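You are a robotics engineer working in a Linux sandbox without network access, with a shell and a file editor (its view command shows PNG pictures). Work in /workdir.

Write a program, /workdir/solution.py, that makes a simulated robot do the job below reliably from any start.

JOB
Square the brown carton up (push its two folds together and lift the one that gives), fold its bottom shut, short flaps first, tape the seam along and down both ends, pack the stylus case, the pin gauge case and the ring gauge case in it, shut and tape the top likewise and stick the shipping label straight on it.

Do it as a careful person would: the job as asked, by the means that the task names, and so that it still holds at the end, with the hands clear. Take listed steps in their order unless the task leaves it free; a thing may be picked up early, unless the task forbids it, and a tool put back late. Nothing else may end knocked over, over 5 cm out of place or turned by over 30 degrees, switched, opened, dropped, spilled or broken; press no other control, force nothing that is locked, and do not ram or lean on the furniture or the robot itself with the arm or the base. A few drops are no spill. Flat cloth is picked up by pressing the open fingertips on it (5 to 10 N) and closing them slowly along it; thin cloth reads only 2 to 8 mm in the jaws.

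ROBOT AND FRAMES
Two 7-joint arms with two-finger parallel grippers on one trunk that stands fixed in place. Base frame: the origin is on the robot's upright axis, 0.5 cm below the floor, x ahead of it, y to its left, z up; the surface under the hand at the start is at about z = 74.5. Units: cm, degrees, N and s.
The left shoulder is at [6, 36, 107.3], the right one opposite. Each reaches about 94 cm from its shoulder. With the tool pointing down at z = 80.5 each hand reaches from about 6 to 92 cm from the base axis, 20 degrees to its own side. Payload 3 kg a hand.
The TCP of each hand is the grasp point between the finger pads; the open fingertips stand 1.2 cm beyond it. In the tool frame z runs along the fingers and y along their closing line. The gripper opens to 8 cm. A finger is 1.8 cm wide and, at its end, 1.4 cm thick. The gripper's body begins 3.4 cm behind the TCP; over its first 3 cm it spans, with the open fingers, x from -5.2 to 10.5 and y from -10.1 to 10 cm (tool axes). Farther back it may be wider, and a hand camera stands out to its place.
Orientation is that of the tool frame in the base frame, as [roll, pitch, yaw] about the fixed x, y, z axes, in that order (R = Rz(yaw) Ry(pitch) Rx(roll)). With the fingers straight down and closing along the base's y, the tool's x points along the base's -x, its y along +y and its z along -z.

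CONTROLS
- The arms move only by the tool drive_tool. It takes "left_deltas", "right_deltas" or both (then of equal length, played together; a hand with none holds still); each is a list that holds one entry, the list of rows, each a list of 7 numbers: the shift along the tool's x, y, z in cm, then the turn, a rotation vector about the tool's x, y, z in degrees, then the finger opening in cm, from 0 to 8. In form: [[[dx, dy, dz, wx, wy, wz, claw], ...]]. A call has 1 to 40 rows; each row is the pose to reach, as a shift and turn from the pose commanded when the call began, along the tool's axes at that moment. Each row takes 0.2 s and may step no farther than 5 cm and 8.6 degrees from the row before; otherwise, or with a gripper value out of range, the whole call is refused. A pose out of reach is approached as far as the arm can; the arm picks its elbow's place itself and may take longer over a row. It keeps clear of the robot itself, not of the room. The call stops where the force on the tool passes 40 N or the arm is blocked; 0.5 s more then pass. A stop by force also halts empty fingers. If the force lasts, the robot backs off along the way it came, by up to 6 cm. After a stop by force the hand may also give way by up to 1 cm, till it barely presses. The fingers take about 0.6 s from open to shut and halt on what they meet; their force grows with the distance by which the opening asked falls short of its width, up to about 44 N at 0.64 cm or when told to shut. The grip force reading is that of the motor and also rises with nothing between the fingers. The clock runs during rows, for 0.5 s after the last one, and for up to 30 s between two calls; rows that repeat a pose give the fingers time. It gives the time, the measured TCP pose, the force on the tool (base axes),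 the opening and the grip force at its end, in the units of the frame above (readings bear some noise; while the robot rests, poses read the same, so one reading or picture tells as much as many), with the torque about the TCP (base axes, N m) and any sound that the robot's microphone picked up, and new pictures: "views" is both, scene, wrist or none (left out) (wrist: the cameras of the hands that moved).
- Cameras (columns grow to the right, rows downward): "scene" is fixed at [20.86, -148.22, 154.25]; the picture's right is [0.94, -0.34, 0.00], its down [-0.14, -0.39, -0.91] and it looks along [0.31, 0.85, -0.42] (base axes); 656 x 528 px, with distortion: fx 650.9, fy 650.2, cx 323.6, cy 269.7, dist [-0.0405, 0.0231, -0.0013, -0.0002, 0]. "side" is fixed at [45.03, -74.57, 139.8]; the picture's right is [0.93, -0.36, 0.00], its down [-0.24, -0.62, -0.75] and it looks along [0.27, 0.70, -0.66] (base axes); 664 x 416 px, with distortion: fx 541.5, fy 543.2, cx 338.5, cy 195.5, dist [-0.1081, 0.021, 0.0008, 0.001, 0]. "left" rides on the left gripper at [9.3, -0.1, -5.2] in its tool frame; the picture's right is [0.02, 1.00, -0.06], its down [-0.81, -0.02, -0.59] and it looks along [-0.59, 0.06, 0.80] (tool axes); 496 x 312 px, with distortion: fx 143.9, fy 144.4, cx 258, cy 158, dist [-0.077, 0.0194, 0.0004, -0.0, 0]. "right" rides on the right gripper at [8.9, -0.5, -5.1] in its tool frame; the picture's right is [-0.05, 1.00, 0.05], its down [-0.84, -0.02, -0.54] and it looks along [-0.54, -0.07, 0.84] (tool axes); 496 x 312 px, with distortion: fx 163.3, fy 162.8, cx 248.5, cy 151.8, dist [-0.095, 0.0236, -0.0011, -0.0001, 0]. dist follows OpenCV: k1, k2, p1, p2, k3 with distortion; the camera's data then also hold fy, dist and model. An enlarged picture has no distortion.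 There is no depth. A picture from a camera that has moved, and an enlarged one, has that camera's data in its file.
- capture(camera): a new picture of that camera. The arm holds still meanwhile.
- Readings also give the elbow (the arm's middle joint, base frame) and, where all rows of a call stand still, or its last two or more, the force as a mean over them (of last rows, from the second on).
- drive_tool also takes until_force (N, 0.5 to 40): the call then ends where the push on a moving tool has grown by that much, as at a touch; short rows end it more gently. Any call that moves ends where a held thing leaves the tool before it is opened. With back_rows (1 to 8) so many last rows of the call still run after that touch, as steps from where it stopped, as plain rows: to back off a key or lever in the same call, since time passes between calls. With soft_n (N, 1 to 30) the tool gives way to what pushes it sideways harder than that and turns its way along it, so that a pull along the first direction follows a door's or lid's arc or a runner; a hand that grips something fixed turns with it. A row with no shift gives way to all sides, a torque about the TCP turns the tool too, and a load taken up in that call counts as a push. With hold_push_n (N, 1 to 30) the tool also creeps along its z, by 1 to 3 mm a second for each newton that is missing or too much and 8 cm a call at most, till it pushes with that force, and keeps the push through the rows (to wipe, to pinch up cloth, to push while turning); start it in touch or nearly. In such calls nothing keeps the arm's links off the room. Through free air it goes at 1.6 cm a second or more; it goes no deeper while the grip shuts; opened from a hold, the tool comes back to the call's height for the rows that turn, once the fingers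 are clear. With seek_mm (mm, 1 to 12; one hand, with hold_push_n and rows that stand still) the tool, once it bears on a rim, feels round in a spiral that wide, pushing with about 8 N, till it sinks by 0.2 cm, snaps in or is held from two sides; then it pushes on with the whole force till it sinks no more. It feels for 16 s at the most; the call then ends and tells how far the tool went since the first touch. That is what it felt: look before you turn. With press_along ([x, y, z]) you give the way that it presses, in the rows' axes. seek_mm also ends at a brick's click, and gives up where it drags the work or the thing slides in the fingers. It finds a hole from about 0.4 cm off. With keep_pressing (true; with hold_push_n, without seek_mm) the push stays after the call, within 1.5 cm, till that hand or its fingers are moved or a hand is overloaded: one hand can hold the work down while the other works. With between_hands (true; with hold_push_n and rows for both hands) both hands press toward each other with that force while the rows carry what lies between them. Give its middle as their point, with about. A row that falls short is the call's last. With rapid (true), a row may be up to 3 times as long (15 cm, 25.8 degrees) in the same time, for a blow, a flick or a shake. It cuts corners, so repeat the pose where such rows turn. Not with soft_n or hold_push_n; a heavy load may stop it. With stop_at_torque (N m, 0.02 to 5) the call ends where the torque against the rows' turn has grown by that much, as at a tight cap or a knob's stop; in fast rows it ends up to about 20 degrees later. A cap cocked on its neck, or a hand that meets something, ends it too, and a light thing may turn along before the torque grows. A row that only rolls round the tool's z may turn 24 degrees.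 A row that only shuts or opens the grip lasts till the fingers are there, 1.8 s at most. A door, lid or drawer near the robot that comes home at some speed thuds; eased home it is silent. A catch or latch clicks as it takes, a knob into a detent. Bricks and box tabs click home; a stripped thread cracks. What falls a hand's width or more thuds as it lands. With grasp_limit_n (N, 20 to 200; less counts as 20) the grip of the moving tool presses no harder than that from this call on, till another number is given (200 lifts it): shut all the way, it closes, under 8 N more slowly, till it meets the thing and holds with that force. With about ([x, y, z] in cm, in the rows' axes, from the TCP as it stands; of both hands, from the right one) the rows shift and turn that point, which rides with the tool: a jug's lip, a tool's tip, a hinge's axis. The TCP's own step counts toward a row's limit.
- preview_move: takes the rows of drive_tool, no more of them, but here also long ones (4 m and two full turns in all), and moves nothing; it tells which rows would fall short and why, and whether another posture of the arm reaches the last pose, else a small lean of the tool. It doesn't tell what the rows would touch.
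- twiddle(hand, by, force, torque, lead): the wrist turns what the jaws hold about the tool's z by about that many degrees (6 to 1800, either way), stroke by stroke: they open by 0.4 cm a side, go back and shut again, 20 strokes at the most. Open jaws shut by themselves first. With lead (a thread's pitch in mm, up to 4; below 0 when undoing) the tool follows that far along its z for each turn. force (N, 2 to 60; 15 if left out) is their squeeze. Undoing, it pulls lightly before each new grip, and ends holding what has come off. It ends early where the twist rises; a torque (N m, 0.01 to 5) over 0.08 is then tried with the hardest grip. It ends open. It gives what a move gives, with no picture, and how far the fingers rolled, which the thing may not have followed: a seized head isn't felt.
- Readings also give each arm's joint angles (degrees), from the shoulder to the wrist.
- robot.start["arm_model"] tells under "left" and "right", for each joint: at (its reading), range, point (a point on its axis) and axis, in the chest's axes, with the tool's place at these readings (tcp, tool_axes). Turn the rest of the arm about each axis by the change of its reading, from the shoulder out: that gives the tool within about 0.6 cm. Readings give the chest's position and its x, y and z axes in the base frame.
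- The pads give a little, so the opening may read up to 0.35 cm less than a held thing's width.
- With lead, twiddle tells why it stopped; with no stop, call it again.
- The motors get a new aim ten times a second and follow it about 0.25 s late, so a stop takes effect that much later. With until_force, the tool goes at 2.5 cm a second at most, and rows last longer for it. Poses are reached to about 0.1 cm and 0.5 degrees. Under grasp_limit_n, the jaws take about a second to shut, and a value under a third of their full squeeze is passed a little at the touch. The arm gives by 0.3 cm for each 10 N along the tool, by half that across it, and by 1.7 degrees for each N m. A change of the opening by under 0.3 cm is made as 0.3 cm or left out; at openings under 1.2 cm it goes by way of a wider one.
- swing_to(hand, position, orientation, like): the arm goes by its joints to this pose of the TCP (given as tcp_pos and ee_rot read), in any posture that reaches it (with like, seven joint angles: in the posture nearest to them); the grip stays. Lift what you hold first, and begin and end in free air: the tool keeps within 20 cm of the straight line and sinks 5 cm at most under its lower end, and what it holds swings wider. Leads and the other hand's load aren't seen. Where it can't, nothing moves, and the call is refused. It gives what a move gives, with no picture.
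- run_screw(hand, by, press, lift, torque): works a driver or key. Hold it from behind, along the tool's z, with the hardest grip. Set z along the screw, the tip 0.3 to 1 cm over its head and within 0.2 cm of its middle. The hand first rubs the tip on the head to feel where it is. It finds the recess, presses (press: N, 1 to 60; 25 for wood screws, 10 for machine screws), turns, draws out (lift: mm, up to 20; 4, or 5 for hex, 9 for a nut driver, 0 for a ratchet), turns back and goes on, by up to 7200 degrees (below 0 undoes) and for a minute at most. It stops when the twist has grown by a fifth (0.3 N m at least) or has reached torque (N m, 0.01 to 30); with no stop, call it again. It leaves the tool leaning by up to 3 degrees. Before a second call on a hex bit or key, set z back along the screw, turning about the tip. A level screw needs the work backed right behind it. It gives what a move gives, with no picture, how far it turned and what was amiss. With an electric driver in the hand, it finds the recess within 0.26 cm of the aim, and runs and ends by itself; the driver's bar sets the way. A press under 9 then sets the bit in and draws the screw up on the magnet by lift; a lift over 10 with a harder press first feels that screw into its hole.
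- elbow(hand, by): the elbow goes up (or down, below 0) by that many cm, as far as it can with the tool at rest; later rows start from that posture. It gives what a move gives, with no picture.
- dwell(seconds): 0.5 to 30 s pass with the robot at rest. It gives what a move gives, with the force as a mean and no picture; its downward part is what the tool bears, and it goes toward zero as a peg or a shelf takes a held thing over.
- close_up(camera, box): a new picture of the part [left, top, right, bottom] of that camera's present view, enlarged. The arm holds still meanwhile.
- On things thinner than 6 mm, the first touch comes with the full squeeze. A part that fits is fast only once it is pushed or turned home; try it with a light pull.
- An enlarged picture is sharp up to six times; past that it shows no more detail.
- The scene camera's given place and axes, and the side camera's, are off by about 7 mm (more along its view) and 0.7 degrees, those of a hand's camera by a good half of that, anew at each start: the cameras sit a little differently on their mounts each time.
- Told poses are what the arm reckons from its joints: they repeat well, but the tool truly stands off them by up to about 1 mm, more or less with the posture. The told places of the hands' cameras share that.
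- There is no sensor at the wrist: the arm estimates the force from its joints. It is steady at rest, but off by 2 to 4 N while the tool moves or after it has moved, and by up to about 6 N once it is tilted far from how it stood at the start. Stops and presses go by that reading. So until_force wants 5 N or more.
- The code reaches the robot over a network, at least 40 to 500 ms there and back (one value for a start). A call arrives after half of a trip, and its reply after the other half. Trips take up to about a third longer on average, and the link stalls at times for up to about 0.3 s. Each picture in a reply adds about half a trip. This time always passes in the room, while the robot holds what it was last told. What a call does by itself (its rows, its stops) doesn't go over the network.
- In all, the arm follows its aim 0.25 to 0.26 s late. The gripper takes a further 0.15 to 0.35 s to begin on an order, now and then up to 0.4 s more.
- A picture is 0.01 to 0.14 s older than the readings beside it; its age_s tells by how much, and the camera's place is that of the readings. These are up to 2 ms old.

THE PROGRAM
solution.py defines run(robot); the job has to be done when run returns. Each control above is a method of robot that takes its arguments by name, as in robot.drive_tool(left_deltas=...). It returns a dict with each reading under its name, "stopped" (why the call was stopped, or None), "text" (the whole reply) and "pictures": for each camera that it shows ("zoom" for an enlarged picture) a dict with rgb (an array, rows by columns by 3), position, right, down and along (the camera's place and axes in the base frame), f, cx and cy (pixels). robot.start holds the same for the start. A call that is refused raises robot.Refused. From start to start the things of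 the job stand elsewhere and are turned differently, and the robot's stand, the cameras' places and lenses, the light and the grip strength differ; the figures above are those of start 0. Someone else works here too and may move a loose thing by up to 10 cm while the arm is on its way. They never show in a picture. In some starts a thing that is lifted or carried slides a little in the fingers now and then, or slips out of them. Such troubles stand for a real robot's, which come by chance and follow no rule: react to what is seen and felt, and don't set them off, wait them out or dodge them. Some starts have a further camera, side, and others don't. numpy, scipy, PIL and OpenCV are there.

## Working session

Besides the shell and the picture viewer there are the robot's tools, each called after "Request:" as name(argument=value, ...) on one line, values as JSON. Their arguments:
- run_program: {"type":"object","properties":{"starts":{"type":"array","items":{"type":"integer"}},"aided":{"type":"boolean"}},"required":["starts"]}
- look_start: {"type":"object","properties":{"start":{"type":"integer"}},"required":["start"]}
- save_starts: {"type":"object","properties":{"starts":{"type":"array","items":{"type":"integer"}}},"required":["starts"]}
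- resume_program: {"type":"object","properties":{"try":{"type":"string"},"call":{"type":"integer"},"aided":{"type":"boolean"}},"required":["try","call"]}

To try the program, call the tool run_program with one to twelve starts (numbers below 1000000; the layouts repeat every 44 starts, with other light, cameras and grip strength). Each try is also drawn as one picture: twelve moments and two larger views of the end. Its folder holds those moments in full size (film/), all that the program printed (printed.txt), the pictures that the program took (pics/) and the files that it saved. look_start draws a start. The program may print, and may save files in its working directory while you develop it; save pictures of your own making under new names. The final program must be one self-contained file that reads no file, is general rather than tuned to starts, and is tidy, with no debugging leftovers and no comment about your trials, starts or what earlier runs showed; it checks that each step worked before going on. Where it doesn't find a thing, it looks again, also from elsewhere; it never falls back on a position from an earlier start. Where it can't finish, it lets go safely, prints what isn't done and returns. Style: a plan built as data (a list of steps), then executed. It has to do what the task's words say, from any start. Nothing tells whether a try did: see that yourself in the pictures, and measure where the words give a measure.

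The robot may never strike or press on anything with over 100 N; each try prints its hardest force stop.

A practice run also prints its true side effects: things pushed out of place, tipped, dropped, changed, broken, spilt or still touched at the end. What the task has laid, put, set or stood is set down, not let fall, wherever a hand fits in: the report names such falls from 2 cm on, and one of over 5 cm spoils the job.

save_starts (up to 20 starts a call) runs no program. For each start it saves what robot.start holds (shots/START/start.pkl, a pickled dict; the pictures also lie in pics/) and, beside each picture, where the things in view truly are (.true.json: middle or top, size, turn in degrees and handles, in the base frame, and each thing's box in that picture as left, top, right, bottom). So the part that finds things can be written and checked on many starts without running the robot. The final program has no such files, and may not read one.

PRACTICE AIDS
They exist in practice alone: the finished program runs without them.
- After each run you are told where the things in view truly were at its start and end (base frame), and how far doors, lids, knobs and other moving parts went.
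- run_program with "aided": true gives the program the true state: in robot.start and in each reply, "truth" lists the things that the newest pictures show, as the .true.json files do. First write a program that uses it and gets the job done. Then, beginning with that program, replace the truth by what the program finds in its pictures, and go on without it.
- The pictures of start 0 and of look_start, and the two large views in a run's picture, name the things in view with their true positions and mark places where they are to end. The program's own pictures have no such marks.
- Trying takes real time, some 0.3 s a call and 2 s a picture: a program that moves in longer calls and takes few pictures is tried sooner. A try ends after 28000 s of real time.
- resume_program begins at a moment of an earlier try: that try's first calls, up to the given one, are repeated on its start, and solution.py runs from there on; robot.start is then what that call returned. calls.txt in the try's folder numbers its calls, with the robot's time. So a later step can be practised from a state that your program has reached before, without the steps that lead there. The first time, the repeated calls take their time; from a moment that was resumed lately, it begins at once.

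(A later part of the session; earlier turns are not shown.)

Request:
run_program(starts=[89,91,92,93,94,96,97,98,99,100,101,102])

```text
start 89: the program ran to its end; ended at 1124 s after 444 calls; force stops 1, the hardest at 40 N; side effects: none; picture: runs/129_start89/film.png
truly, at the start (base frame, cm): stylus case middle [55.9, 24.4, 75.4], turned 127.0 degrees; brown carton inside top [61.3, 3.8, 80.9], turned -160.0 degrees; pin gauge case middle [79.9, 12.8, 75.6], turned 36.0 degrees; ring gauge case middle [67.4, 29.4, 75.7], turned -129.0 degrees; shipping label middle [76.0, 38.6, 81.5], turned -48.0 degrees; brown carton back top flap middle [53.1, -11.7, 75.0], turned to 0.0 degrees (shut 90.0, open 0.0); brown carton right top flap middle [50.0, -12.4, 74.4], turned to -0.0 degrees (shut 90.0, open 0.0); brown carton back wall middle [50.4, -4.3, 75.0], turned to 178.0 degrees (shut 90.0, open 0.0); brown carton front top flap middle [65.3, -7.2, 74.2], turned to 0.0 degrees (shut 90.0, open 0.0); brown carton back bottom flap middle [47.7, 3.0, 75.0], turned to 0.0 degrees (shut 90.0, open 0.0); brown carton left top flap middle [68.2, -5.7, 74.8], turned to 0.0 degrees (shut 90.0, open 0.0); brown carton right bottom flap middle [44.8, 1.5, 74.4], turned to -0.0 degrees (shut 90.0, open 0.0); brown carton left wall middle [65.6, 1.3, 74.8], turned to 2.0 degrees (shut 90.0, open 0.0); brown carton front bottom flap middle [59.9, 7.5, 74.2], turned to 0.0 degrees (shut 90.0, open 0.0); brown carton left bottom flap middle [63.0, 8.2, 74.8], turned to 0.0 degrees (shut 90.0, open 0.0); red tape gun middle [75.2, -26.1, 76.9], turned 39.0 degrees
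truly, at the end (base frame, cm): brown carton middle [59.5, -10.3, 78.7], turned -165.0 degrees; stylus case middle [63.8, -2.0, 76.1], turned 105.0 degrees; brown carton inside top [57.7, -3.8, 74.8], turned -165.0 degrees; pin gauge case middle [52.9, -5.3, 76.3], turned 102.0 degrees; ring gauge case middle [59.1, -6.3, 76.2], turned -73.0 degrees; shipping label middle [57.7, -5.7, 83.4], turned -75.0 degrees; brown carton right top flap middle [51.4, -5.5, 82.8], turned to 89.9 degrees (shut 90.0, open 0.0); brown carton back top flap middle [56.8, -0.5, 83.2], turned to 90.3 degrees (shut 90.0, open 0.0); brown carton front top flap middle [58.6, -7.1, 83.2], turned to 90.3 degrees (shut 90.0, open 0.0); brown carton right wall middle [48.2, -6.4, 78.7], turned to 89.8 degrees (shut 90.0, open 0.0); brown carton back wall middle [55.9, 2.7, 78.7], turned to 90.2 degrees (shut 90.0, open 0.0)
truly, parts that move: brown carton back top flap turns from 90 (shut) to 0 (open) degrees: 0 at the start, -139.4 to 90.4 on the way, 90.3 at the end; brown carton right top flap turns from 90 (shut) to 0 (open) degrees: -0 at the start, -138.5 to 109 on the way, 89.9 at the end; brown carton back wall turns from 90 (shut) to 0 (open) degrees: 178 at the start, 46 to 178 on the way, 90.2 at the end; brown carton front top flap turns from 90 (shut) to 0 (open) degrees: 0 at the start, -138.5 to 90.4 on the way, 90.3 at the end; brown carton back bottom flap turns from 90 (shut) to 0 (open) degrees: 0 at the start, 0 to 90.3 on the way, 90 at the end; brown carton left top flap turns from 90 (shut) to 0 (open) degrees: 0 at the start, -139.9 to 109.2 on the way, 89.9 at the end; brown carton right bottom flap turns from 90 (shut) to 0 (open) degrees: -0 at the start, -3.7 to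 109.4 on the way, 89.6 at the end; brown carton left wall turns from 90 (shut) to 0 (open) degrees: 2 at the start, 2 to 134 on the way, 89.8 at the end
Could not tape the bottom: stopped in row 4 (right hand): the held thing left the tool; the commanded pose is now the measured one.

start 91: the program ran to its end; ended at 80 s after 72 calls; force stops 0; side effects: none; picture: runs/129_start91/film.png
truly, at the start (base frame, cm): brown carton middle [58.8, -8.5, 74.4], turned 116.0 degrees; stylus case middle [60.1, 24.7, 75.5], turned -117.0 degrees; brown carton inside top [62.6, -6.6, 81.7], turned 116.0 degrees; pin gauge case middle [52.3, 19.6, 75.7], turned 112.0 degrees; ring gauge case middle [83.9, 13.7, 75.8], turned -46.0 degrees; shipping label middle [82.6, 29.8, 81.8], turned -47.0 degrees; brown carton left top flap middle [52.7, -14.3, 75.1], turned to 0.0 degrees (shut 90.0, open 0.0); brown carton left wall middle [59.9, -10.7, 75.1], turned to 2.0 degrees (shut 90.0, open 0.0); brown carton front top flap middle [51.3, -12.2, 74.4], turned to 0.0 degrees (shut 90.0, open 0.0); brown carton left bottom flap middle [67.2, -7.2, 75.1], turned to 0.0 degrees (shut 90.0, open 0.0); brown carton front bottom flap middle [66.4, -4.7, 74.4], turned to 0.0 degrees (shut 90.0, open 0.0); red tape gun middle [75.9, -32.4, 77.2], turned 52.0 degrees; brown carton back top flap middle [45.0, 0.6, 75.3], turned to 0.0 degrees (shut 90.0, open 0.0); brown carton back wall middle [52.6, 4.3, 75.3], turned to 178.0 degrees (shut 90.0, open 0.0); brown carton back bottom flap middle [60.1, 8.0, 75.3], turned to 0.0 degrees (shut 90.0, open 0.0); brown carton right top flap middle [44.2, 3.0, 74.7], turned to -0.0 degrees (shut 90.0, open 0.0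)
truly, at the end (base frame, cm): brown carton middle [58.8, -8.5, 74.4], turned 116.0 degrees; stylus case middle [60.1, 24.7, 75.5], turned -117.0 degrees; brown carton inside top [62.6, -6.6, 81.7], turned 116.0 degrees; pin gauge case middle [52.3, 19.6, 75.7], turned 112.0 degrees; ring gauge case middle [83.9, 13.7, 75.8], turned -46.0 degrees; shipping label middle [82.6, 29.8, 81.8], turned -47.0 degrees
truly, parts that move: brown carton left top flap turns from 90 (shut) to 0 (open) degrees: 0 at the start, 0 to 0 on the way, 0 at the end; brown carton left wall turns from 90 (shut) to 0 (open) degrees: 2 at the start, 2 to 2 on the way, 2 at the end; brown carton front top flap turns from 90 (shut) to 0 (open) degrees: 0 at the start, 0 to 0 on the way, 0 at the end; brown carton left bottom flap turns from 90 (shut) to 0 (open) degrees: 0 at the start, 0 to 0 on the way, 0 at the end; brown carton front bottom flap turns from 90 (shut) to 0 (open) degrees: 0 at the start, 0 to 0 on the way, 0 at the end; brown carton back top flap turns from 90 (shut) to 0 (open) degrees: 0 at the start, 0 to 0 on the way, 0 at the end; brown carton back wall turns from 90 (shut) to 0 (open) degrees: 178 at the start, 178 to 178 on the way, 178 at the end; brown carton back bottom flap turns from 90 (shut) to 0 (open) degrees: 0 at the start, 0 to 0 on the way, 0 at the end
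Could not measure the flat carton: the flat carton is not to be seen.
Could not measure the flat carton: the flat carton is not to be seen.
Could not measure the flat carton: the flat carton is not to be seen.
Could not measure the flat carton: the flat carton is not to be seen.
Could not measure the flat carton: the flat carton is not to be seen.
Could not measure the flat carton: the flat carton is not to be seen.
Could not measure the flat carton: the flat carton is not to be seen.
Could not measure the flat carton: the flat carton is not to be seen.
Not done: measure the flat carton; survey the bench; clear room for the work; square the carton up; stand it bottom up; fold the short bottom flaps; fold the long bottom flaps; tape the bottom; put the tape gun back; turn the carton over; spread the top flaps; pack the stylus case; pack the pin gauge case; pack the ring gauge case; raise the top flaps; fold the short top flaps; fold the long top flaps; tape the top; put the tape gun back; peel the label off the feeder; stick the label on; press the label down; take the hands clear.

start 92: the program ran to its end; ended at 1359 s after 519 calls; force stops 0; side effects: none; picture: runs/129_start92/film.png
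truly, at the start (base frame, cm): brown carton middle [66.6, -9.7, 73.2], turned 158.0 degrees; stylus case middle [70.1, 15.6, 74.4], turned -161.0 degrees; brown carton inside top [68.1, -6.0, 80.4], turned 158.0 degrees; pin gauge case middle [41.8, 9.2, 74.6], turned 179.0 degrees; ring gauge case middle [56.8, 27.3, 74.7], turned -55.0 degrees; shipping label middle [68.1, 29.5, 80.6], turned -83.0 degrees; brown carton back top flap middle [50.5, -12.1, 74.1], turned to 0.0 degrees (shut 90.0, open 0.0); brown carton right top flap middle [47.9, -10.6, 73.5], turned to -0.0 degrees (shut 90.0, open 0.0); brown carton back wall middle [53.5, -4.5, 74.1], turned to 178.0 degrees (shut 90.0, open 0.0); brown carton front top flap middle [63.6, -17.2, 73.2], turned to 0.0 degrees (shut 90.0, open 0.0); brown carton right wall middle [50.7, -3.4, 73.5], turned to 2.0 degrees (shut 90.0, open 0.0); brown carton left top flap middle [66.5, -18.0, 73.9], turned to 0.0 degrees (shut 90.0, open 0.0); yellow lead plug middle [58.4, 46.2, 73.8], turned -125.0 degrees; label feeder middle [70.7, 29.8, 76.8], turned -83.0 degrees; brown carton left wall middle [69.4, -10.7, 73.9], turned to 2.0 degrees (shut 90.0, open 0.0); brown carton right bottom flap middle [53.6, 3.8, 73.5], turned to -0.0 degrees (shut 90.0, open 0.0)
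truly, at the end (base frame, cm): brown carton middle [55.4, 6.1, 77.8], turned 4.0 degrees; stylus case middle [60.7, -1.0, 75.1], turned -86.0 degrees; brown carton inside top [56.0, -1.1, 73.8], turned 4.0 degrees; pin gauge case middle [51.0, 0.2, 75.3], turned -87.0 degrees; ring gauge case middle [56.2, 0.5, 75.0], turned 4.0 degrees; shipping label middle [55.2, -3.5, 82.6], turned -86.0 degrees; brown carton front top flap middle [55.7, 2.5, 82.4], turned to 90.2 degrees (shut 90.0, open 0.0); brown carton left top flap middle [49.4, -1.6, 82.0], turned to 89.9 degrees (shut 90.0, open 0.0); brown carton back top flap middle [56.3, -4.7, 82.4], turned to 90.3 degrees (shut 90.0, open 0.0)
truly, parts that move: brown carton back top flap turns from 90 (shut) to 0 (open) degrees: 0 at the start, -135.1 to 90.3 on the way, 90.3 at the end; brown carton right top flap turns from 90 (shut) to 0 (open) degrees: -0 at the start, -138.7 to 104.6 on the way, 89.9 at the end; brown carton back wall turns from 90 (shut) to 0 (open) degrees: 178 at the start, 45.5 to 178 on the way, 90.2 at the end; brown carton front top flap turns from 90 (shut) to 0 (open) degrees: 0 at the start, -140.9 to 90.4 on the way, 90.2 at the end; brown carton right wall turns from 90 (shut) to 0 (open) degrees: 2 at the start, 2 to 89.8 on the way, 89.8 at the end; brown carton left top flap turns from 90 (shut) to 0 (open) degrees: 0 at the start, -140.4 to 109.6 on the way, 89.9 at the end; brown carton left wall turns from 90 (shut) to 0 (open) degrees: 2 at the start, 2 to 134.5 on the way, 89.8 at the end; brown carton right bottom flap turns from 90 (shut) to 0 (open) degrees: -0 at the start, -3.9 to 108.9 on the way, 89.7 at the end
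Could not clear room for the work: the stylus case could not be picked up.
Could not tape the bottom: stopped in row 4 (right hand): the held thing left the tool; the commanded pose is now the measured one.

start 93: the program ran to its end; ended at 1123 s after 471 calls; force stops 0; side effects: none; picture: runs/129_start93/film.png
truly, at the start (base frame, cm): brown carton middle [61.5, -10.8, 74.6], turned -91.0 degrees; stylus case middle [66.4, 10.8, 75.6], turned -105.0 degrees; brown carton inside top [56.9, -10.7, 82.0], turned -91.0 degrees; pin gauge case middle [56.7, 10.5, 75.8], turned 77.0 degrees; ring gauge case middle [79.6, 9.9, 75.9], turned 180.0 degrees; shipping label middle [87.5, 18.3, 81.9], turned -100.0 degrees; brown carton back bottom flap middle [52.5, -25.2, 75.5], turned to 0.0 degrees (shut 90.0, open 0.0); brown carton right bottom flap middle [52.9, -27.3, 74.8], turned to -0.0 degrees (shut 90.0, open 0.0); brown carton back wall middle [61.3, -25.3, 75.5], turned to 178.0 degrees (shut 90.0, open 0.0); brown carton front bottom flap middle [52.6, -10.7, 74.6], turned to 0.0 degrees (shut 90.0, open 0.0); brown carton left bottom flap middle [53.0, -8.6, 75.2], turned to 0.0 degrees (shut 90.0, open 0.0); red tape gun middle [58.0, -43.9, 77.3], turned 33.0 degrees; brown carton left wall middle [61.5, -8.7, 75.2], turned to 2.0 degrees (shut 90.0, open 0.0); brown carton back top flap middle [70.2, -25.3, 75.5], turned to 0.0 degrees (shut 90.0, open 0.0); brown carton right top flap middle [69.7, -27.5, 74.8], turned to -0.0 degrees (shut 90.0, open 0.0); brown carton left top flap middle [69.9, -8.7, 75.2], turned to 0.0 degrees (shut 90.0, open 0.0)
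truly, at the end (base frame, cm): brown carton middle [59.4, -8.2, 79.7], turned -170.0 degrees; stylus case middle [63.9, -1.6, 76.4], turned 96.0 degrees; brown carton inside top [58.1, -0.9, 75.2], turned -170.0 degrees; pin gauge case middle [53.3, -1.8, 76.5], turned -76.0 degrees; ring gauge case middle [58.6, 1.8, 76.5], turned -80.0 degrees; shipping label middle [58.0, -3.5, 85.1], turned -80.0 degrees; brown carton back top flap middle [57.4, 2.7, 84.9], turned to 90.2 degrees (shut 90.0, open 0.0); brown carton right top flap middle [52.3, -2.0, 84.5], turned to 90.0 degrees (shut 90.0, open 0.0); brown carton front top flap middle [58.7, -4.6, 84.9], turned to 90.3 degrees (shut 90.0, open 0.0); brown carton back wall middle [56.7, 6.4, 79.7], turned to 90.4 degrees (shut 90.0, open 0.0); red tape gun middle [58.0, -44.0, 77.3], turned 34.0 degrees; brown carton right wall middle [48.7, -2.6, 79.7], turned to 89.6 degrees (shut 90.0, open 0.0)
truly, parts that move: brown carton back bottom flap turns from 90 (shut) to 0 (open) degrees: 0 at the start, 0 to 90.3 on the way, 90 at the end; brown carton right bottom flap turns from 90 (shut) to 0 (open) degrees: -0 at the start, -3.9 to 110 on the way, 89.7 at the end; brown carton back wall turns from 90 (shut) to 0 (open) degrees: 178 at the start, 45 to 178 on the way, 90.4 at the end; brown carton front bottom flap turns from 90 (shut) to 0 (open) degrees: 0 at the start, -1.7 to 90.4 on the way, 90 at the end; brown carton left bottom flap turns from 90 (shut) to 0 (open) degrees: 0 at the start, 0 to 109.9 on the way, 89.7 at the end; brown carton left wall turns from 90 (shut) to 0 (open) degrees: 2 at the start, 2 to 135 on the way, 89.6 at the end; brown carton back top flap turns from 90 (shut) to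 0 (open) degrees: 0 at the start, -139.9 to 90.3 on the way, 90.2 at the end; brown carton right top flap turns from 90 (shut) to 0 (open) degrees: -0 at the start, -140.3 to 109.7 on the way, 90 at the end
Could not tape the bottom: stopped in row 4 (right hand): the held thing left the tool; the commanded pose is now the measured one.

start 94: the program ran to its end; ended at 1407 s after 631 calls; force stops 1, the hardest at 40 N; side effects: none; picture: runs/129_start94/film.png
truly, at the start (base frame, cm): brown carton middle [65.3, -20.4, 74.7], turned -107.0 degrees; stylus case middle [58.8, -2.0, 75.8], turned 134.0 degrees; brown carton inside top [61.4, -19.2, 81.3], turned -107.0 degrees; pin gauge case middle [49.5, 13.0, 76.0], turned 104.0 degrees; ring gauge case middle [73.7, -2.7, 76.1], turned 135.0 degrees; shipping label middle [77.2, 11.9, 82.1], turned -93.0 degrees; brown carton back bottom flap middle [53.9, -30.3, 75.6], turned to 0.0 degrees (shut 90.0, open 0.0); brown carton right bottom flap middle [53.5, -32.9, 75.0], turned to -0.0 degrees (shut 90.0, open 0.0); brown carton back wall middle [61.5, -32.6, 75.6], turned to 178.0 degrees (shut 90.0, open 0.0); label feeder middle [79.8, 11.8, 78.3], turned -93.0 degrees; brown carton front bottom flap middle [57.6, -18.1, 74.7], turned to 0.0 degrees (shut 90.0, open 0.0); brown carton right wall middle [60.8, -35.1, 75.0], turned to 2.0 degrees (shut 90.0, open 0.0); brown carton left bottom flap middle [58.8, -15.7, 75.4], turned to 0.0 degrees (shut 90.0, open 0.0); yellow lead plug middle [69.6, 34.4, 75.3], turned -126.0 degrees; brown carton left wall middle [66.0, -17.9, 75.4], turned to 2.0 degrees (shut 90.0, open 0.0); brown carton back top flap middle [69.1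, -35.0, 75.6], turned to 0.0 degrees (shut 90.0, open 0.0)
truly, at the end (base frame, cm): brown carton middle [59.8, -11.0, 79.4], turned -167.0 degrees; stylus case middle [63.4, -3.0, 76.5], turned -72.0 degrees; brown carton inside top [58.3, -4.6, 75.3], turned -167.0 degrees; pin gauge case middle [53.4, -4.3, 76.7], turned -85.0 degrees; ring gauge case middle [59.6, -7.0, 76.6], turned 16.0 degrees; shipping label middle [58.8, -6.2, 84.3], turned -77.0 degrees; brown carton right top flap middle [52.5, -5.9, 83.7], turned to 90.0 degrees (shut 90.0, open 0.0); brown carton back top flap middle [57.5, -1.4, 84.1], turned to 90.3 degrees (shut 90.0, open 0.0); brown carton front top flap middle [59.0, -7.9, 84.1], turned to 90.3 degrees (shut 90.0, open 0.0); brown carton back wall middle [56.8, 1.8, 79.4], turned to 90.4 degrees (shut 90.0, open 0.0); brown carton right wall middle [49.4, -6.6, 79.4], turned to 89.6 degrees (shut 90.0, open 0.0)
truly, parts that move: brown carton back bottom flap turns from 90 (shut) to 0 (open) degrees: 0 at the start, 0 to 90.4 on the way, 90 at the end; brown carton right bottom flap turns from 90 (shut) to 0 (open) degrees: -0 at the start, -3.9 to 110.4 on the way, 89.6 at the end; brown carton back wall turns from 90 (shut) to 0 (open) degrees: 178 at the start, 45 to 178 on the way, 90.4 at the end; brown carton front bottom flap turns from 90 (shut) to 0 (open) degrees: 0 at the start, -1.2 to 90.4 on the way, 90 at the end; brown carton right wall turns from 90 (shut) to 0 (open) degrees: 2 at the start, 2 to 135 on the way, 89.6 at the end; brown carton left bottom flap turns from 90 (shut) to 0 (open) degrees: 0 at the start, 0 to 110.4 on the way, 89.6 at the end; brown carton left wall turns from 90 (shut) to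 0 (open) degrees: 2 at the start, 2 to 135 on the way, 89.6 at the end; brown carton back top flap turns from 90 (shut) to 0 (open) degrees: 0 at the start, -140.1 to 90.4 on the way, 90.3 at the end
Could not clear room for the work: stopped in row 7 (left hand): the held thing left the tool; the commanded pose is now the measured one.
Could not turn the carton over: a pose is out of reach.
Could not tape the top: stopped in row 4 (right hand): the held thing left the tool; the commanded pose is now the measured one.
Could not put the tape gun back: stopped in row 19 (right hand): the held thing left the tool; the commanded pose is now the measured one.

start 96: the program ran to its end; ended at 1234 s after 485 calls; force stops 0; side effects: none; picture: runs/129_start96/film.png
truly, at the start (base frame, cm): brown carton middle [75.5, -8.9, 74.0], turned -85.0 degrees; stylus case middle [74.2, 5.7, 75.1], turned -172.0 degrees; brown carton inside top [71.7, -9.3, 81.8], turned -85.0 degrees; pin gauge case middle [54.9, -4.2, 75.3], turned 151.0 degrees; ring gauge case middle [67.1, 12.7, 75.4], turned 158.0 degrees; shipping label middle [85.3, 17.1, 81.3], turned -96.0 degrees; yellow lead plug middle [61.6, 38.9, 74.5], turned -164.0 degrees; brown carton back bottom flap middle [68.6, -24.9, 74.9], turned to 0.0 degrees (shut 90.0, open 0.0); brown carton right bottom flap middle [69.0, -25.9, 74.2], turned to -0.0 degrees (shut 90.0, open 0.0); brown carton front bottom flap middle [67.2, -9.7, 74.0], turned to 0.0 degrees (shut 90.0, open 0.0); brown carton left bottom flap middle [67.5, -8.7, 74.6], turned to 0.0 degrees (shut 90.0, open 0.0); brown carton back wall middle [76.8, -24.2, 74.9], turned to 178.0 degrees (shut 90.0, open 0.0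); brown carton right wall middle [76.9, -25.2, 74.2], turned to 2.0 degrees (shut 90.0, open 0.0); green lead plug middle [52.4, 56.2, 74.5], turned -171.0 degrees; black lead plug middle [63.3, 53.0, 74.5], turned -171.0 degrees; brown carton left wall middle [75.4, -8.0, 74.6], turned to 2.0 degrees (shut 90.0, open 0.0)
truly, at the end (base frame, cm): brown carton middle [60.2, -16.5, 78.4], turned -165.0 degrees; stylus case middle [64.0, -5.8, 75.8], turned -73.0 degrees; brown carton inside top [58.2, -8.9, 74.6], turned -165.0 degrees; pin gauge case middle [53.2, -8.7, 76.0], turned -76.0 degrees; ring gauge case middle [58.3, -7.0, 77.3], turned -166.0 degrees; shipping label middle [59.1, -11.7, 83.0], turned -75.0 degrees; brown carton back top flap middle [57.2, -5.1, 82.8], turned to 90.2 degrees (shut 90.0, open 0.0); brown carton right top flap middle [53.5, -10.2, 82.4], turned to 89.9 degrees (shut 90.0, open 0.0); brown carton front top flap middle [59.2, -12.7, 82.8], turned to 90.3 degrees (shut 90.0, open 0.0); brown carton back wall middle [56.1, -1.4, 78.4], turned to 90.2 degrees (shut 90.0, open 0.0); brown carton right wall middle [49.7, -11.2, 78.4], turned to 89.8 degrees (shut 90.0, open 0.0)
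truly, parts that move: brown carton back bottom flap turns from 90 (shut) to 0 (open) degrees: 0 at the start, -0.1 to 90.3 on the way, 90 at the end; brown carton right bottom flap turns from 90 (shut) to 0 (open) degrees: -0 at the start, -3.1 to 106.4 on the way, 89.7 at the end; brown carton front bottom flap turns from 90 (shut) to 0 (open) degrees: 0 at the start, -0.2 to 90.3 on the way, 90 at the end; brown carton left bottom flap turns from 90 (shut) to 0 (open) degrees: 0 at the start, 0 to 108.9 on the way, 89.7 at the end; brown carton back wall turns from 90 (shut) to 0 (open) degrees: 178 at the start, 45 to 178 on the way, 90.2 at the end; brown carton right wall turns from 90 (shut) to 0 (open) degrees: 2 at the start, 2 to 135 on the way, 89.8 at the end; brown carton left wall turns from 90 (shut) to 0 (open) degrees: 2 at the start, 2 to 135 on the way, 89.8 at the end; brown carton front top flap turns from 90 (shut) to 0 (open) degrees: 0 at the start, -138.9 to 90.3 on the way, 90.3 at the end
Could not clear room for the work: stopped in row 5 (left hand): the held thing left the tool; the commanded pose is now the measured one.

start 97: the program ran to its end; ended at 1227 s after 441 calls; force stops 0; side effects: none; picture: runs/129_start97/film.png
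truly, at the start (base frame, cm): brown carton middle [70.6, -15.0, 73.7], turned -104.0 degrees; stylus case middle [81.6, 4.7, 74.8], turned 2.0 degrees; brown carton inside top [66.2, -13.9, 81.4], turned -104.0 degrees; pin gauge case middle [68.9, 0.8, 75.0], turned -4.0 degrees; ring gauge case middle [67.9, 16.6, 75.1], turned -130.0 degrees; shipping label middle [83.6, 21.0, 81.1], turned -98.0 degrees; brown carton back bottom flap middle [58.4, -27.4, 74.7], turned to 0.0 degrees (shut 90.0, open 0.0); yellow lead plug middle [60.0, 48.2, 74.3], turned -157.0 degrees; brown carton right bottom flap middle [58.1, -30.4, 74.0], turned to -0.0 degrees (shut 90.0, open 0.0); brown carton front bottom flap middle [62.0, -12.9, 73.7], turned to 0.0 degrees (shut 90.0, open 0.0); brown carton back wall middle [67.1, -29.5, 74.7], turned to 178.0 degrees (shut 90.0, open 0.0); brown carton left bottom flap middle [63.1, -10.0, 74.4], turned to 0.0 degrees (shut 90.0, open 0.0); brown carton right wall middle [66.4, -32.5, 74.0], turned to 2.0 degrees (shut 90.0, open 0.0); brown carton left wall middle [71.4, -12.1, 74.4], turned to 2.0 degrees (shut 90.0, open 0.0); black lead plug middle [62.7, 53.6, 74.3], turned -165.0 degrees; brown carton back top flap middle [75.8, -31.7, 74.7], turned to 0.0 degrees (shut 90.0, open 0.0)
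truly, at the end (base frame, cm): brown carton middle [61.3, -12.9, 78.9], turned -171.0 degrees; stylus case middle [65.5, -4.9, 75.6], turned 99.0 degrees; brown carton inside top [60.1, -5.3, 74.3], turned -171.0 degrees; pin gauge case middle [54.1, -4.4, 75.8], turned 100.0 degrees; ring gauge case middle [60.7, -6.4, 75.5], turned -81.0 degrees; shipping label middle [59.5, -8.3, 84.2], turned -81.0 degrees; brown carton right top flap middle [53.3, -6.4, 83.6], turned to 90.0 degrees (shut 90.0, open 0.0); brown carton back top flap middle [59.4, -1.5, 84.0], turned to 90.2 degrees (shut 90.0, open 0.0); brown carton front top flap middle [60.7, -9.1, 84.0], turned to 90.3 degrees (shut 90.0, open 0.0); brown carton back wall middle [58.8, 2.3, 78.9], turned to 90.1 degrees (shut 90.0, open 0.0); brown carton right wall middle [49.5, -7.0, 78.9], turned to 89.9 degrees (shut 90.0, open 0.0)
truly, parts that move: brown carton back bottom flap turns from 90 (shut) to 0 (open) degrees: 0 at the start, 0 to 90.3 on the way, 90 at the end; brown carton right bottom flap turns from 90 (shut) to 0 (open) degrees: -0 at the start, -4.7 to 110.1 on the way, 89.7 at the end; brown carton front bottom flap turns from 90 (shut) to 0 (open) degrees: 0 at the start, -1.7 to 90.3 on the way, 90 at the end; brown carton back wall turns from 90 (shut) to 0 (open) degrees: 178 at the start, 45.7 to 178 on the way, 90.1 at the end; brown carton left bottom flap turns from 90 (shut) to 0 (open) degrees: 0 at the start, 0 to 108.4 on the way, 89.7 at the end; brown carton right wall turns from 90 (shut) to 0 (open) degrees: 2 at the start, 2 to 134.3 on the way, 89.9 at the end; brown carton left wall turns from 90 (shut) to 0 (open) degrees: 2 at the start, 2 to 134.3 on the way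, 89.9 at the end; brown carton back top flap turns from 90 (shut) to 0 (open) degrees: 0 at the start, -140.8 to 90.3 on the way, 90.2 at the end

start 98: the program ran to its end; ended at 1111 s after 451 calls; force stops 0; side effects: none; picture: runs/129_start98/film.png
truly, at the start (base frame, cm): stylus case middle [90.0, -12.6, 74.8], turned 179.0 degrees; brown carton inside top [51.9, -15.5, 81.0], turned 177.0 degrees; pin gauge case middle [58.6, 3.2, 75.0], turned 123.0 degrees; ring gauge case middle [67.1, -3.3, 75.1], turned 67.0 degrees; shipping label middle [82.1, 12.3, 81.0], turned -114.0 degrees; red tape gun middle [54.8, -46.2, 76.4], turned 46.0 degrees; brown carton left top flap middle [53.0, -28.0, 74.3], turned to 0.0 degrees (shut 90.0, open 0.0); brown carton front top flap middle [51.3, -28.3, 73.7], turned to 0.0 degrees (shut 90.0, open 0.0); brown carton left wall middle [53.3, -19.9, 74.3], turned to 2.0 degrees (shut 90.0, open 0.0); label feeder middle [84.5, 11.3, 77.3], turned -114.0 degrees; brown carton back top flap middle [37.1, -27.7, 74.6], turned to 0.0 degrees (shut 90.0, open 0.0); brown carton left bottom flap middle [53.7, -11.7, 74.3], turned to 0.0 degrees (shut 90.0, open 0.0); brown carton back wall middle [37.5, -19.1, 74.6], turned to 178.0 degrees (shut 90.0, open 0.0); brown carton front bottom flap middle [52.1, -11.2, 73.7], turned to 0.0 degrees (shut 90.0, open 0.0); carton leaflet middle [86.3, -38.7, 86.8], turned -102.0 degrees; brown carton back bottom flap middle [37.9, -10.6, 74.6], turned to 0.0 degrees (shut 90.0, open 0.0)
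truly, at the end (base frame, cm): brown carton middle [59.5, -13.4, 78.6], turned -169.0 degrees; stylus case middle [63.9, -6.5, 75.5], turned 96.0 degrees; brown carton inside top [58.1, -6.3, 74.3], turned -169.0 degrees; ring gauge case middle [59.0, -6.0, 75.7], turned 99.0 degrees; shipping label middle [58.6, -8.8, 83.7], turned -77.0 degrees; red tape gun middle [55.2, -45.9, 76.4], turned 47.0 degrees; brown carton back top flap middle [57.3, -2.7, 83.5], turned to 90.2 degrees (shut 90.0, open 0.0); brown carton right top flap middle [52.9, -7.3, 83.1], turned to 90.0 degrees (shut 90.0, open 0.0); brown carton front top flap middle [58.8, -9.9, 83.5], turned to 90.3 degrees (shut 90.0, open 0.0); brown carton back wall middle [56.6, 0.9, 78.6], turned to 90.3 degrees (shut 90.0, open 0.0); brown carton right wall middle [49.3, -8.0, 78.6], turned to 89.7 degrees (shut 90.0, open 0.0)
truly, parts that move: brown carton left top flap turns from 90 (shut) to 0 (open) degrees: 0 at the start, -139.8 to 109.6 on the way, 90 at the end; brown carton front top flap turns from 90 (shut) to 0 (open) degrees: 0 at the start, -135.7 to 90.3 on the way, 90.3 at the end; brown carton left wall turns from 90 (shut) to 0 (open) degrees: 2 at the start, 2 to 134.8 on the way, 89.7 at the end; brown carton back top flap turns from 90 (shut) to 0 (open) degrees: 0 at the start, -137.7 to 90.4 on the way, 90.2 at the end; brown carton left bottom flap turns from 90 (shut) to 0 (open) degrees: 0 at the start, 0 to 108.3 on the way, 89.7 at the end; brown carton back wall turns from 90 (shut) to 0 (open) degrees: 178 at the start, 45.2 to 178 on the way, 90.3 at the end; brown carton front bottom flap turns from 90 (shut) to 0 (open) degrees: 0 at the start, 0 to 90.3 on the way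, 90 at the end; brown carton back bottom flap turns from 90 (shut) to 0 (open) degrees: 0 at the start, 0 to 90.3 on the way, 90 at the end

start 99: the program ran to its end; ended at 1337 s after 583 calls; force stops 2, the hardest at 40 N; side effects: none; picture: runs/129_start99/film.png
truly, at the start (base frame, cm): brown carton middle [65.9, -15.0, 74.2], turned 167.0 degrees; stylus case middle [42.8, 11.6, 75.3], turned -16.0 degrees; brown carton inside top [66.9, -11.0, 81.5], turned 167.0 degrees; pin gauge case middle [62.7, 3.7, 75.5], turned 55.0 degrees; ring gauge case middle [57.4, 16.2, 75.6], turned -8.0 degrees; shipping label middle [79.1, 20.4, 81.6], turned -67.0 degrees; brown carton back top flap middle [50.3, -19.7, 75.1], turned to 0.0 degrees (shut 90.0, open 0.0); brown carton left top flap middle [66.1, -23.0, 74.9], turned to 0.0 degrees (shut 90.0, open 0.0); brown carton front top flap middle [64.0, -23.0, 74.2], turned to 0.0 degrees (shut 90.0, open 0.0); label feeder middle [81.5, 21.4, 77.8], turned -67.0 degrees; brown carton right top flap middle [48.4, -18.8, 74.5], turned to -0.0 degrees (shut 90.0, open 0.0); brown carton back wall middle [52.2, -11.7, 75.1], turned to 178.0 degrees (shut 90.0, open 0.0); brown carton left wall middle [67.9, -15.4, 74.9], turned to 2.0 degrees (shut 90.0, open 0.0); red tape gun middle [67.2, -42.8, 76.9], turned 50.0 degrees; brown carton back bottom flap middle [54.1, -3.7, 75.1], turned to 0.0 degrees (shut 90.0, open 0.0); brown carton left bottom flap middle [69.7, -7.8, 74.9], turned to 0.0 degrees (shut 90.0, open 0.0)
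truly, at the end (base frame, cm): brown carton middle [61.9, -15.0, 78.9], turned -168.0 degrees; stylus case middle [65.2, -7.1, 76.0], turned 101.0 degrees; brown carton inside top [60.5, -7.9, 74.8], turned -168.0 degrees; pin gauge case middle [56.2, -9.5, 76.2], turned -77.0 degrees; ring gauge case middle [60.2, -4.3, 77.1], turned 112.0 degrees; shipping label middle [60.9, -10.2, 83.7], turned -78.0 degrees; brown carton back top flap middle [59.7, -4.3, 83.5], turned to 90.3 degrees (shut 90.0, open 0.0); brown carton right top flap middle [54.9, -9.0, 83.1], turned to 90.0 degrees (shut 90.0, open 0.0); brown carton front top flap middle [61.2, -11.5, 83.5], turned to 90.3 degrees (shut 90.0, open 0.0); brown carton back wall middle [59.0, -0.8, 78.9], turned to 90.3 degrees (shut 90.0, open 0.0); brown carton right wall middle [51.4, -9.7, 78.9], turned to 89.7 degrees (shut 90.0, open 0.0)
truly, parts that move: brown carton back top flap turns from 90 (shut) to 0 (open) degrees: 0 at the start, -140.6 to 90.4 on the way, 90.3 at the end; brown carton left top flap turns from 90 (shut) to 0 (open) degrees: 0 at the start, -139.3 to 109.1 on the way, 90 at the end; brown carton front top flap turns from 90 (shut) to 0 (open) degrees: 0 at the start, -137.9 to 90.4 on the way, 90.3 at the end; brown carton right top flap turns from 90 (shut) to 0 (open) degrees: -0 at the start, -140.5 to 109.4 on the way, 90 at the end; brown carton back wall turns from 90 (shut) to 0 (open) degrees: 178 at the start, 48.3 to 178 on the way, 90.3 at the end; brown carton left wall turns from 90 (shut) to 0 (open) degrees: 2 at the start, 2 to 131.7 on the way, 89.7 at the end; brown carton back bottom flap turns from 90 (shut) to 0 (open) degrees: 0 at the start, 0 to 90.3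 on the way, 90 at the end; brown carton left bottom flap turns from 90 (shut) to 0 (open) degrees: 0 at the start, 0 to 109.7 on the way, 89.7 at the end
Could not tape the bottom: stopped in row 4 (right hand): the held thing left the tool; the commanded pose is now the measured one.
Could not pack the stylus case: stopped in row 4 (left hand): the held thing left the tool; the commanded pose is now the measured one.
Could not pack the stylus case: stopped in row 4 (left hand): the held thing left the tool; the commanded pose is now the measured one.
Could not pack the ring gauge case: stopped in row 15 (left hand): the held thing left the tool; the commanded pose is now the measured one.
Could not pack the ring gauge case: stopped in row 13 (left hand): the held thing left the tool; the commanded pose is now the measured one.
Could not pack the ring gauge case: stopped in row 1 (left hand): the force on the tool passed its limit at 40 N (the readings are from after the stop); the commanded pose is now the measured one.

start 100: the program ran to its end; ended at 1292 s after 497 calls; force stops 0; side effects: none; picture: runs/129_start100/film.png
truly, at the start (base frame, cm): stylus case middle [65.9, -2.5, 74.4], turned 18.0 degrees; brown carton inside top [62.0, -23.8, 80.4], turned 166.0 degrees; pin gauge case middle [69.3, 20.4, 74.6], turned 74.0 degrees; ring gauge case middle [47.6, -0.4, 74.7], turned -20.0 degrees; shipping label middle [83.6, 8.3, 80.5], turned -95.0 degrees; brown carton back top flap middle [45.3, -33.0, 74.1], turned to 0.0 degrees (shut 90.0, open 0.0); brown carton right top flap middle [42.2, -31.8, 73.4], turned to -0.0 degrees (shut 90.0, open 0.0); brown carton back wall middle [47.3, -24.7, 74.1], turned to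 178.0 degrees (shut 90.0, open 0.0); brown carton right wall middle [44.1, -23.9, 73.4], turned to 2.0 degrees (shut 90.0, open 0.0); brown carton back bottom flap middle [49.3, -16.4, 74.1], turned to 0.0 degrees (shut 90.0, open 0.0); brown carton right bottom flap middle [46.0, -16.0, 73.4], turned to -0.0 degrees (shut 90.0, open 0.0); brown carton front top flap middle [59.0, -36.3, 73.2], turned to 0.0 degrees (shut 90.0, open 0.0); brown carton left top flap middle [62.3, -36.7, 73.8], turned to 0.0 degrees (shut 90.0, open 0.0); brown carton left wall middle [64.2, -28.8, 73.8], turned to 2.0 degrees (shut 90.0, open 0.0); label feeder middle [86.2, 8.1, 76.8], turned -95.0 degrees; brown carton front bottom flap middle [63.0, -19.7, 73.2], turned to 0.0 degrees (shut 90.0, open 0.0)
truly, at the end (base frame, cm): brown carton middle [60.1, -14.9, 78.1], turned -179.0 degrees; stylus case middle [65.6, -7.2, 75.1], turned 91.0 degrees; brown carton inside top [60.0, -7.7, 73.8], turned -179.0 degrees; pin gauge case middle [55.0, -6.2, 75.3], turned -91.0 degrees; ring gauge case middle [60.4, -8.2, 75.0], turned 4.0 degrees; shipping label middle [58.7, -10.0, 83.3], turned -89.0 degrees; brown carton back top flap middle [59.9, -4.1, 83.1], turned to 90.2 degrees (shut 90.0, open 0.0); brown carton right top flap middle [53.0, -7.9, 82.7], turned to 89.9 degrees (shut 90.0, open 0.0); brown carton front top flap middle [60.1, -11.3, 83.1], turned to 90.3 degrees (shut 90.0, open 0.0); brown carton back wall middle [59.8, -0.5, 78.1], turned to 90.2 degrees (shut 90.0, open 0.0); red tape gun middle [57.4, -54.6, 75.9], turned 31.0 degrees
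truly, parts that move: brown carton back top flap turns from 90 (shut) to 0 (open) degrees: 0 at the start, -137.4 to 90.3 on the way, 90.2 at the end; brown carton right top flap turns from 90 (shut) to 0 (open) degrees: -0 at the start, -139.9 to 108.9 on the way, 89.9 at the end; brown carton back wall turns from 90 (shut) to 0 (open) degrees: 178 at the start, 45.4 to 178 on the way, 90.2 at the end; brown carton right wall turns from 90 (shut) to 0 (open) degrees: 2 at the start, 2 to 134.6 on the way, 89.8 at the end; brown carton back bottom flap turns from 90 (shut) to 0 (open) degrees: 0 at the start, 0 to 90.3 on the way, 90 at the end; brown carton right bottom flap turns from 90 (shut) to 0 (open) degrees: -0 at the start, -4.6 to 108.6 on the way, 89.7 at the end; brown carton front top flap turns from 90 (shut) to 0 (open) degrees: 0 at the start, -136.9 to 90.3 on the way, 90.3 at the end; brown carton left top flap turns from 90 (shut) to 0 (open) degrees: 0 at the start, -140.2 to 109.6 on the way, 89.9 at the end
Could not clear room for the work: stopped in row 4 (left hand): the held thing left the tool; the commanded pose is now the measured one.
Could not put the tape gun back: stopped in row 29 (right hand): the held thing left the tool; the commanded pose is now the measured one.

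start 101: the program ran to its end; ended at 1264 s after 512 calls; force stops 0; side effects: none; picture: runs/129_start101/film.png
truly, at the start (base frame, cm): stylus case middle [46.8, 17.2, 74.7], turned 68.0 degrees; brown carton inside top [66.8, -7.2, 81.3], turned -105.0 degrees; pin gauge case middle [63.1, 11.6, 74.9], turned -57.0 degrees; ring gauge case middle [77.5, 11.3, 75.0], turned 23.0 degrees; shipping label middle [80.0, 23.4, 80.9], turned -92.0 degrees; brown carton back bottom flap middle [58.7, -20.5, 74.5], turned to 0.0 degrees (shut 90.0, open 0.0); brown carton right bottom flap middle [58.8, -21.9, 73.9], turned to -0.0 degrees (shut 90.0, open 0.0); brown carton back wall middle [67.5, -22.9, 74.5], turned to 178.0 degrees (shut 90.0, open 0.0); brown carton front bottom flap middle [62.5, -6.1, 73.6], turned to 0.0 degrees (shut 90.0, open 0.0); brown carton left bottom flap middle [63.2, -5.0, 74.2], turned to 0.0 degrees (shut 90.0, open 0.0); brown carton right wall middle [67.2, -24.1, 73.9], turned to 2.0 degrees (shut 90.0, open 0.0); brown carton left wall middle [71.6, -7.2, 74.2], turned to 2.0 degrees (shut 90.0, open 0.0); brown carton back top flap middle [76.3, -25.2, 74.5], turned to 0.0 degrees (shut 90.0, open 0.0); brown carton right top flap middle [75.6, -26.3, 73.9], turned to -0.0 degrees (shut 90.0, open 0.0); label feeder middle [82.6, 23.3, 77.2], turned -92.0 degrees; brown carton left top flap middle [80.0, -9.4, 74.2], turned to 0.0 degrees (shut 90.0, open 0.0)
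truly, at the end (base frame, cm): brown carton middle [61.6, -14.5, 78.9], turned -170.0 degrees; stylus case middle [66.0, -5.3, 75.4], turned -83.0 degrees; brown carton inside top [60.2, -6.9, 74.2], turned -170.0 degrees; pin gauge case middle [54.4, -7.6, 75.6], turned 111.0 degrees; ring gauge case middle [61.4, -4.9, 75.7], turned 100.0 degrees; shipping label middle [60.9, -9.9, 84.4], turned -79.0 degrees; brown carton back top flap middle [59.5, -3.1, 84.2], turned to 90.2 degrees (shut 90.0, open 0.0); brown carton right top flap middle [55.2, -7.8, 83.8], turned to 89.9 degrees (shut 90.0, open 0.0); brown carton front top flap middle [60.9, -10.7, 84.2], turned to 90.2 degrees (shut 90.0, open 0.0); brown carton back wall middle [58.8, 0.6, 78.9], turned to 90.5 degrees (shut 90.0, open 0.0); brown carton right wall middle [51.4, -8.5, 78.9], turned to 89.5 degrees (shut 90.0, open 0.0)
truly, parts that move: brown carton back bottom flap turns from 90 (shut) to 0 (open) degrees: 0 at the start, -1 to 90.3 on the way, 90 at the end; brown carton right bottom flap turns from 90 (shut) to 0 (open) degrees: -0 at the start, -3.3 to 108.6 on the way, 89.7 at the end; brown carton back wall turns from 90 (shut) to 0 (open) degrees: 178 at the start, 47.4 to 178 on the way, 90.5 at the end; brown carton front bottom flap turns from 90 (shut) to 0 (open) degrees: 0 at the start, -0.7 to 90.3 on the way, 90 at the end; brown carton left bottom flap turns from 90 (shut) to 0 (open) degrees: 0 at the start, 0 to 102.4 on the way, 89.7 at the end; brown carton right wall turns from 90 (shut) to 0 (open) degrees: 2 at the start, 2 to 132.6 on the way, 89.5 at the end; brown carton left wall turns from 90 (shut) to 0 (open) degrees: 2 at the start, 2 to 132.6 on the way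, 89.5 at the end; brown carton back top flap turns from 90 (shut) to 0 (open) degrees: 0 at the start, -138.3 to 90.3 on the way, 90.2 at the end
Could not tape the top: the tape does not stick.

start 102: the program ran to its end; ended at 1132 s after 467 calls; force stops 1, the hardest at 42 N; side effects: none; picture: runs/129_start102/film.png
truly, at the start (base frame, cm): brown carton middle [71.4, 2.9, 74.8], turned -80.0 degrees; stylus case middle [64.7, 15.6, 75.8], turned 17.0 degrees; brown carton inside top [67.4, 2.2, 82.6], turned -80.0 degrees; pin gauge case middle [60.5, 29.4, 76.0], turned -37.0 degrees; ring gauge case middle [44.8, 21.2, 76.1], turned -127.0 degrees; shipping label middle [76.5, 26.0, 82.1], turned -77.0 degrees; brown carton left bottom flap middle [63.2, 2.4, 75.4], turned to 0.0 degrees (shut 90.0, open 0.0); brown carton front bottom flap middle [63.0, 1.4, 74.8], turned to 0.0 degrees (shut 90.0, open 0.0); brown carton back bottom flap middle [65.6, -13.7, 75.7], turned to 0.0 degrees (shut 90.0, open 0.0); brown carton left wall middle [71.2, 3.8, 75.4], turned to 2.0 degrees (shut 90.0, open 0.0); brown carton back wall middle [74.1, -12.2, 75.7], turned to 178.0 degrees (shut 90.0, open 0.0); label feeder middle [79.1, 26.6, 78.4], turned -77.0 degrees; brown carton left top flap middle [79.3, 5.3, 75.4], turned to 0.0 degrees (shut 90.0, open 0.0); brown carton front top flap middle [79.8, 4.4, 74.8], turned to 0.0 degrees (shut 90.0, open 0.0); brown carton back top flap middle [82.5, -10.7, 75.7], turned to 0.0 degrees (shut 90.0, open 0.0); yellow lead plug middle [64.1, 64.9, 75.3], turned -176.0 degrees
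truly, at the end (base frame, cm): brown carton middle [61.2, -18.0, 79.4], turned -166.0 degrees; stylus case middle [63.5, -8.1, 76.5], turned 103.0 degrees; brown carton inside top [59.3, -10.4, 75.4], turned -166.0 degrees; pin gauge case middle [54.9, -10.0, 76.7], turned 102.0 degrees; ring gauge case middle [59.4, -8.3, 76.8], turned -78.0 degrees; shipping label middle [59.9, -13.2, 84.3], turned -76.0 degrees; brown carton back top flap middle [58.4, -6.5, 84.1], turned to 90.2 degrees (shut 90.0, open 0.0); brown carton right top flap middle [54.6, -11.5, 83.7], turned to 90.0 degrees (shut 90.0, open 0.0); brown carton front top flap middle [60.3, -14.2, 84.1], turned to 90.3 degrees (shut 90.0, open 0.0); brown carton back wall middle [57.5, -2.7, 79.4], turned to 90.2 degrees (shut 90.0, open 0.0); brown carton right wall middle [50.8, -12.4, 79.4], turned to 89.8 degrees (shut 90.0, open 0.0)
truly, parts that move: brown carton left bottom flap turns from 90 (shut) to 0 (open) degrees: 0 at the start, 0 to 107.2 on the way, 89.7 at the end; brown carton front bottom flap turns from 90 (shut) to 0 (open) degrees: 0 at the start, -0.8 to 90.3 on the way, 90 at the end; brown carton back bottom flap turns from 90 (shut) to 0 (open) degrees: 0 at the start, -0.7 to 90.3 on the way, 90 at the end; brown carton left wall turns from 90 (shut) to 0 (open) degrees: 2 at the start, 2 to 135 on the way, 89.8 at the end; brown carton back wall turns from 90 (shut) to 0 (open) degrees: 178 at the start, 45 to 178 on the way, 90.2 at the end; brown carton left top flap turns from 90 (shut) to 0 (open) degrees: 0 at the start, -140.5 to 108.9 on the way, 90 at the end; brown carton front top flap turns from 90 (shut) to 0 (open) degrees: 0 at the start, -139.6 to 90.3 on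 the way, 90.3 at the end; brown carton back top flap turns from 90 (shut) to 0 (open) degrees: 0 at the start, -140.1 to 90.3 on the way, 90.2 at the end
Could not tape the top: stopped in row 1 (left hand): the force on the tool passed its limit at 42 N (the readings are from after the stop); the commanded pose is now the measured one.
```

```bash
cd /workdir && cp -r src /tmp/src_129; D=runs/129_start91; ls $D/pics | head -20 | tr '\n' ' '; ./mont.py 2 1.2 $D/pics/002_left.png $D/pics/003_right.png; sed -n '/^class View/,/def tint/p' src/30_vision.py; sed -n '/^def views_of/,/^def /p' dev/off.py
```

```text
000_left.json 000_left.png 000_right.json 000_right.png 000_scene.json 000_scene.png 000_side.json 000_side.png 002_left.json 002_left.png 003_right.json 003_right.png 005_left.json 005_left.png 006_right.json 006_right.png 013_left.json 013_left.png 014_right.json 014_right.png class View:
    """A picture of a hand's camera. The eye holds that camera's colour cast and the error of its mount."""

    def __init__(self, picture, tool, opening, eye):
        self.picture, self.tool, self.eye = picture, tool, eye
        self.mount(eye['mount'])
        logs = np.log(cv2.GaussianBlur(np.float32(picture['rgb']), (0, 0), .8) + 6)
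        red, green, blue = np.moveaxis(logs, 2, 0)
        self.warm, self.green, self.light = red - blue, green - (red + blue) / 2, logs.mean(2)
        self.planes = np.moveaxis(np.float32(picture['rgb']), 2, 0) ** GAMMA
        self.clear = np.ones_like(red)
        self.clear = self.without(apply(tool, part) for part in hand_parts(opening)).clear

    def mount(self, error):
        turn = self.tool[:3, :3]
        told = np.column_stack([self.picture[k] for k in ('right', 'down', 'along')])
        self.place = self.picture['position'] + turn @ error[:3]
        self.axes = cv2.Rodrigues(turn @ np.radians(error[3:]))[0] @ told

    def without(self, bodies):
        """This view with what some convex bodies cover left out."""
        view = copy(self)
        for body in bodies:
            view.clear = view.clear * (1 - self.cover(body))
        return view

    def cover(self, body):
        """The pixels that a convex body covers."""
        corners = np.float32(np.clip(self.flat(body), -20, 20))
        hull = cv2.convexHull(corners)[:, 0]
        rim = np.concatenate(np.linspace(hull, np.roll(hull, -1, 0), 12, axis=1))
        return cv2.fillPoly(np.zeros_like(self.clear), [np.int32(self.pixels(rim).round())], 1)

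    def flat(self, points):
        seen = (points - self.place) @ self.axes
        return seen[..., :2] / np.maximum(seen[..., 2:], .3)

    def pixels(self, flat):
        p = self.picture
        if p.get('dist') is not None:
            k1, k2, p1, p2 = p['dist'][:4]
            near = np.clip(flat, -3, 3)
            r2 = np.minimum((near ** 2).sum(-1, keepdims=True), 6)
            flat = flat * (1 + r2 * (k1 + r2 * k2) + 2 * (near @ [p2, p1])[..., None]) + r2 * [p2, p1]
        return flat * [p['f'], p.get('fy', p['f'])] + [p['cx'], p['cy']]

    def read(self, image, points):
        return sample(image, self.pixels(self.flat(points)))

    def hues(self):
        warm, green = self.eye['cast']
        return self.warm - warm, self.green - green, self.light - np.percentile(self.light[::4, ::4], 97)

    def tint(self, name):
def views_of(d,numbers,opening=0):
    """Views from a run's pics by the numbers in their file names."""
    st=pickle.load(open(d+'/state_2.pkl','rb')); eyes=st[3]; out=[]
    if d not in MOUNTS:
        MOUNTS[d]={}
        vs=pickle.load(open(sorted(glob.glob(d+'/rep_*_carton.pkl'))[0],'rb'))[6]
        for h,(p,T,_,_) in ((RIGHT,vs[0]),(LEFT,vs[-1])): MOUNTS[d][h]=inverse(pose(p['position'],np.column_stack([p[k] for k in ('right','down','along')])))@T
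    for n in numbers:
        f,=glob.glob(f'{d}/pics/{n:03d}_*.png'); p=json.load(open(f[:-3]+'json')); p={k:np.array(v) if isinstance(v,list) else v for k,v in p.items()}
        p['rgb']=np.array(Image.open(f).convert('RGB')); C=pose(p['position'],np.column_stack([p[k] for k in ('right','down','along')]))
        h=f.split('_')[-1][:-4]; h=h if h in HANDS else RIGHT
        out.append(View(p,C@MOUNTS[d][h],opening,eyes[h]))
    return out
MOUNTS={}
def survey_views(d):
```

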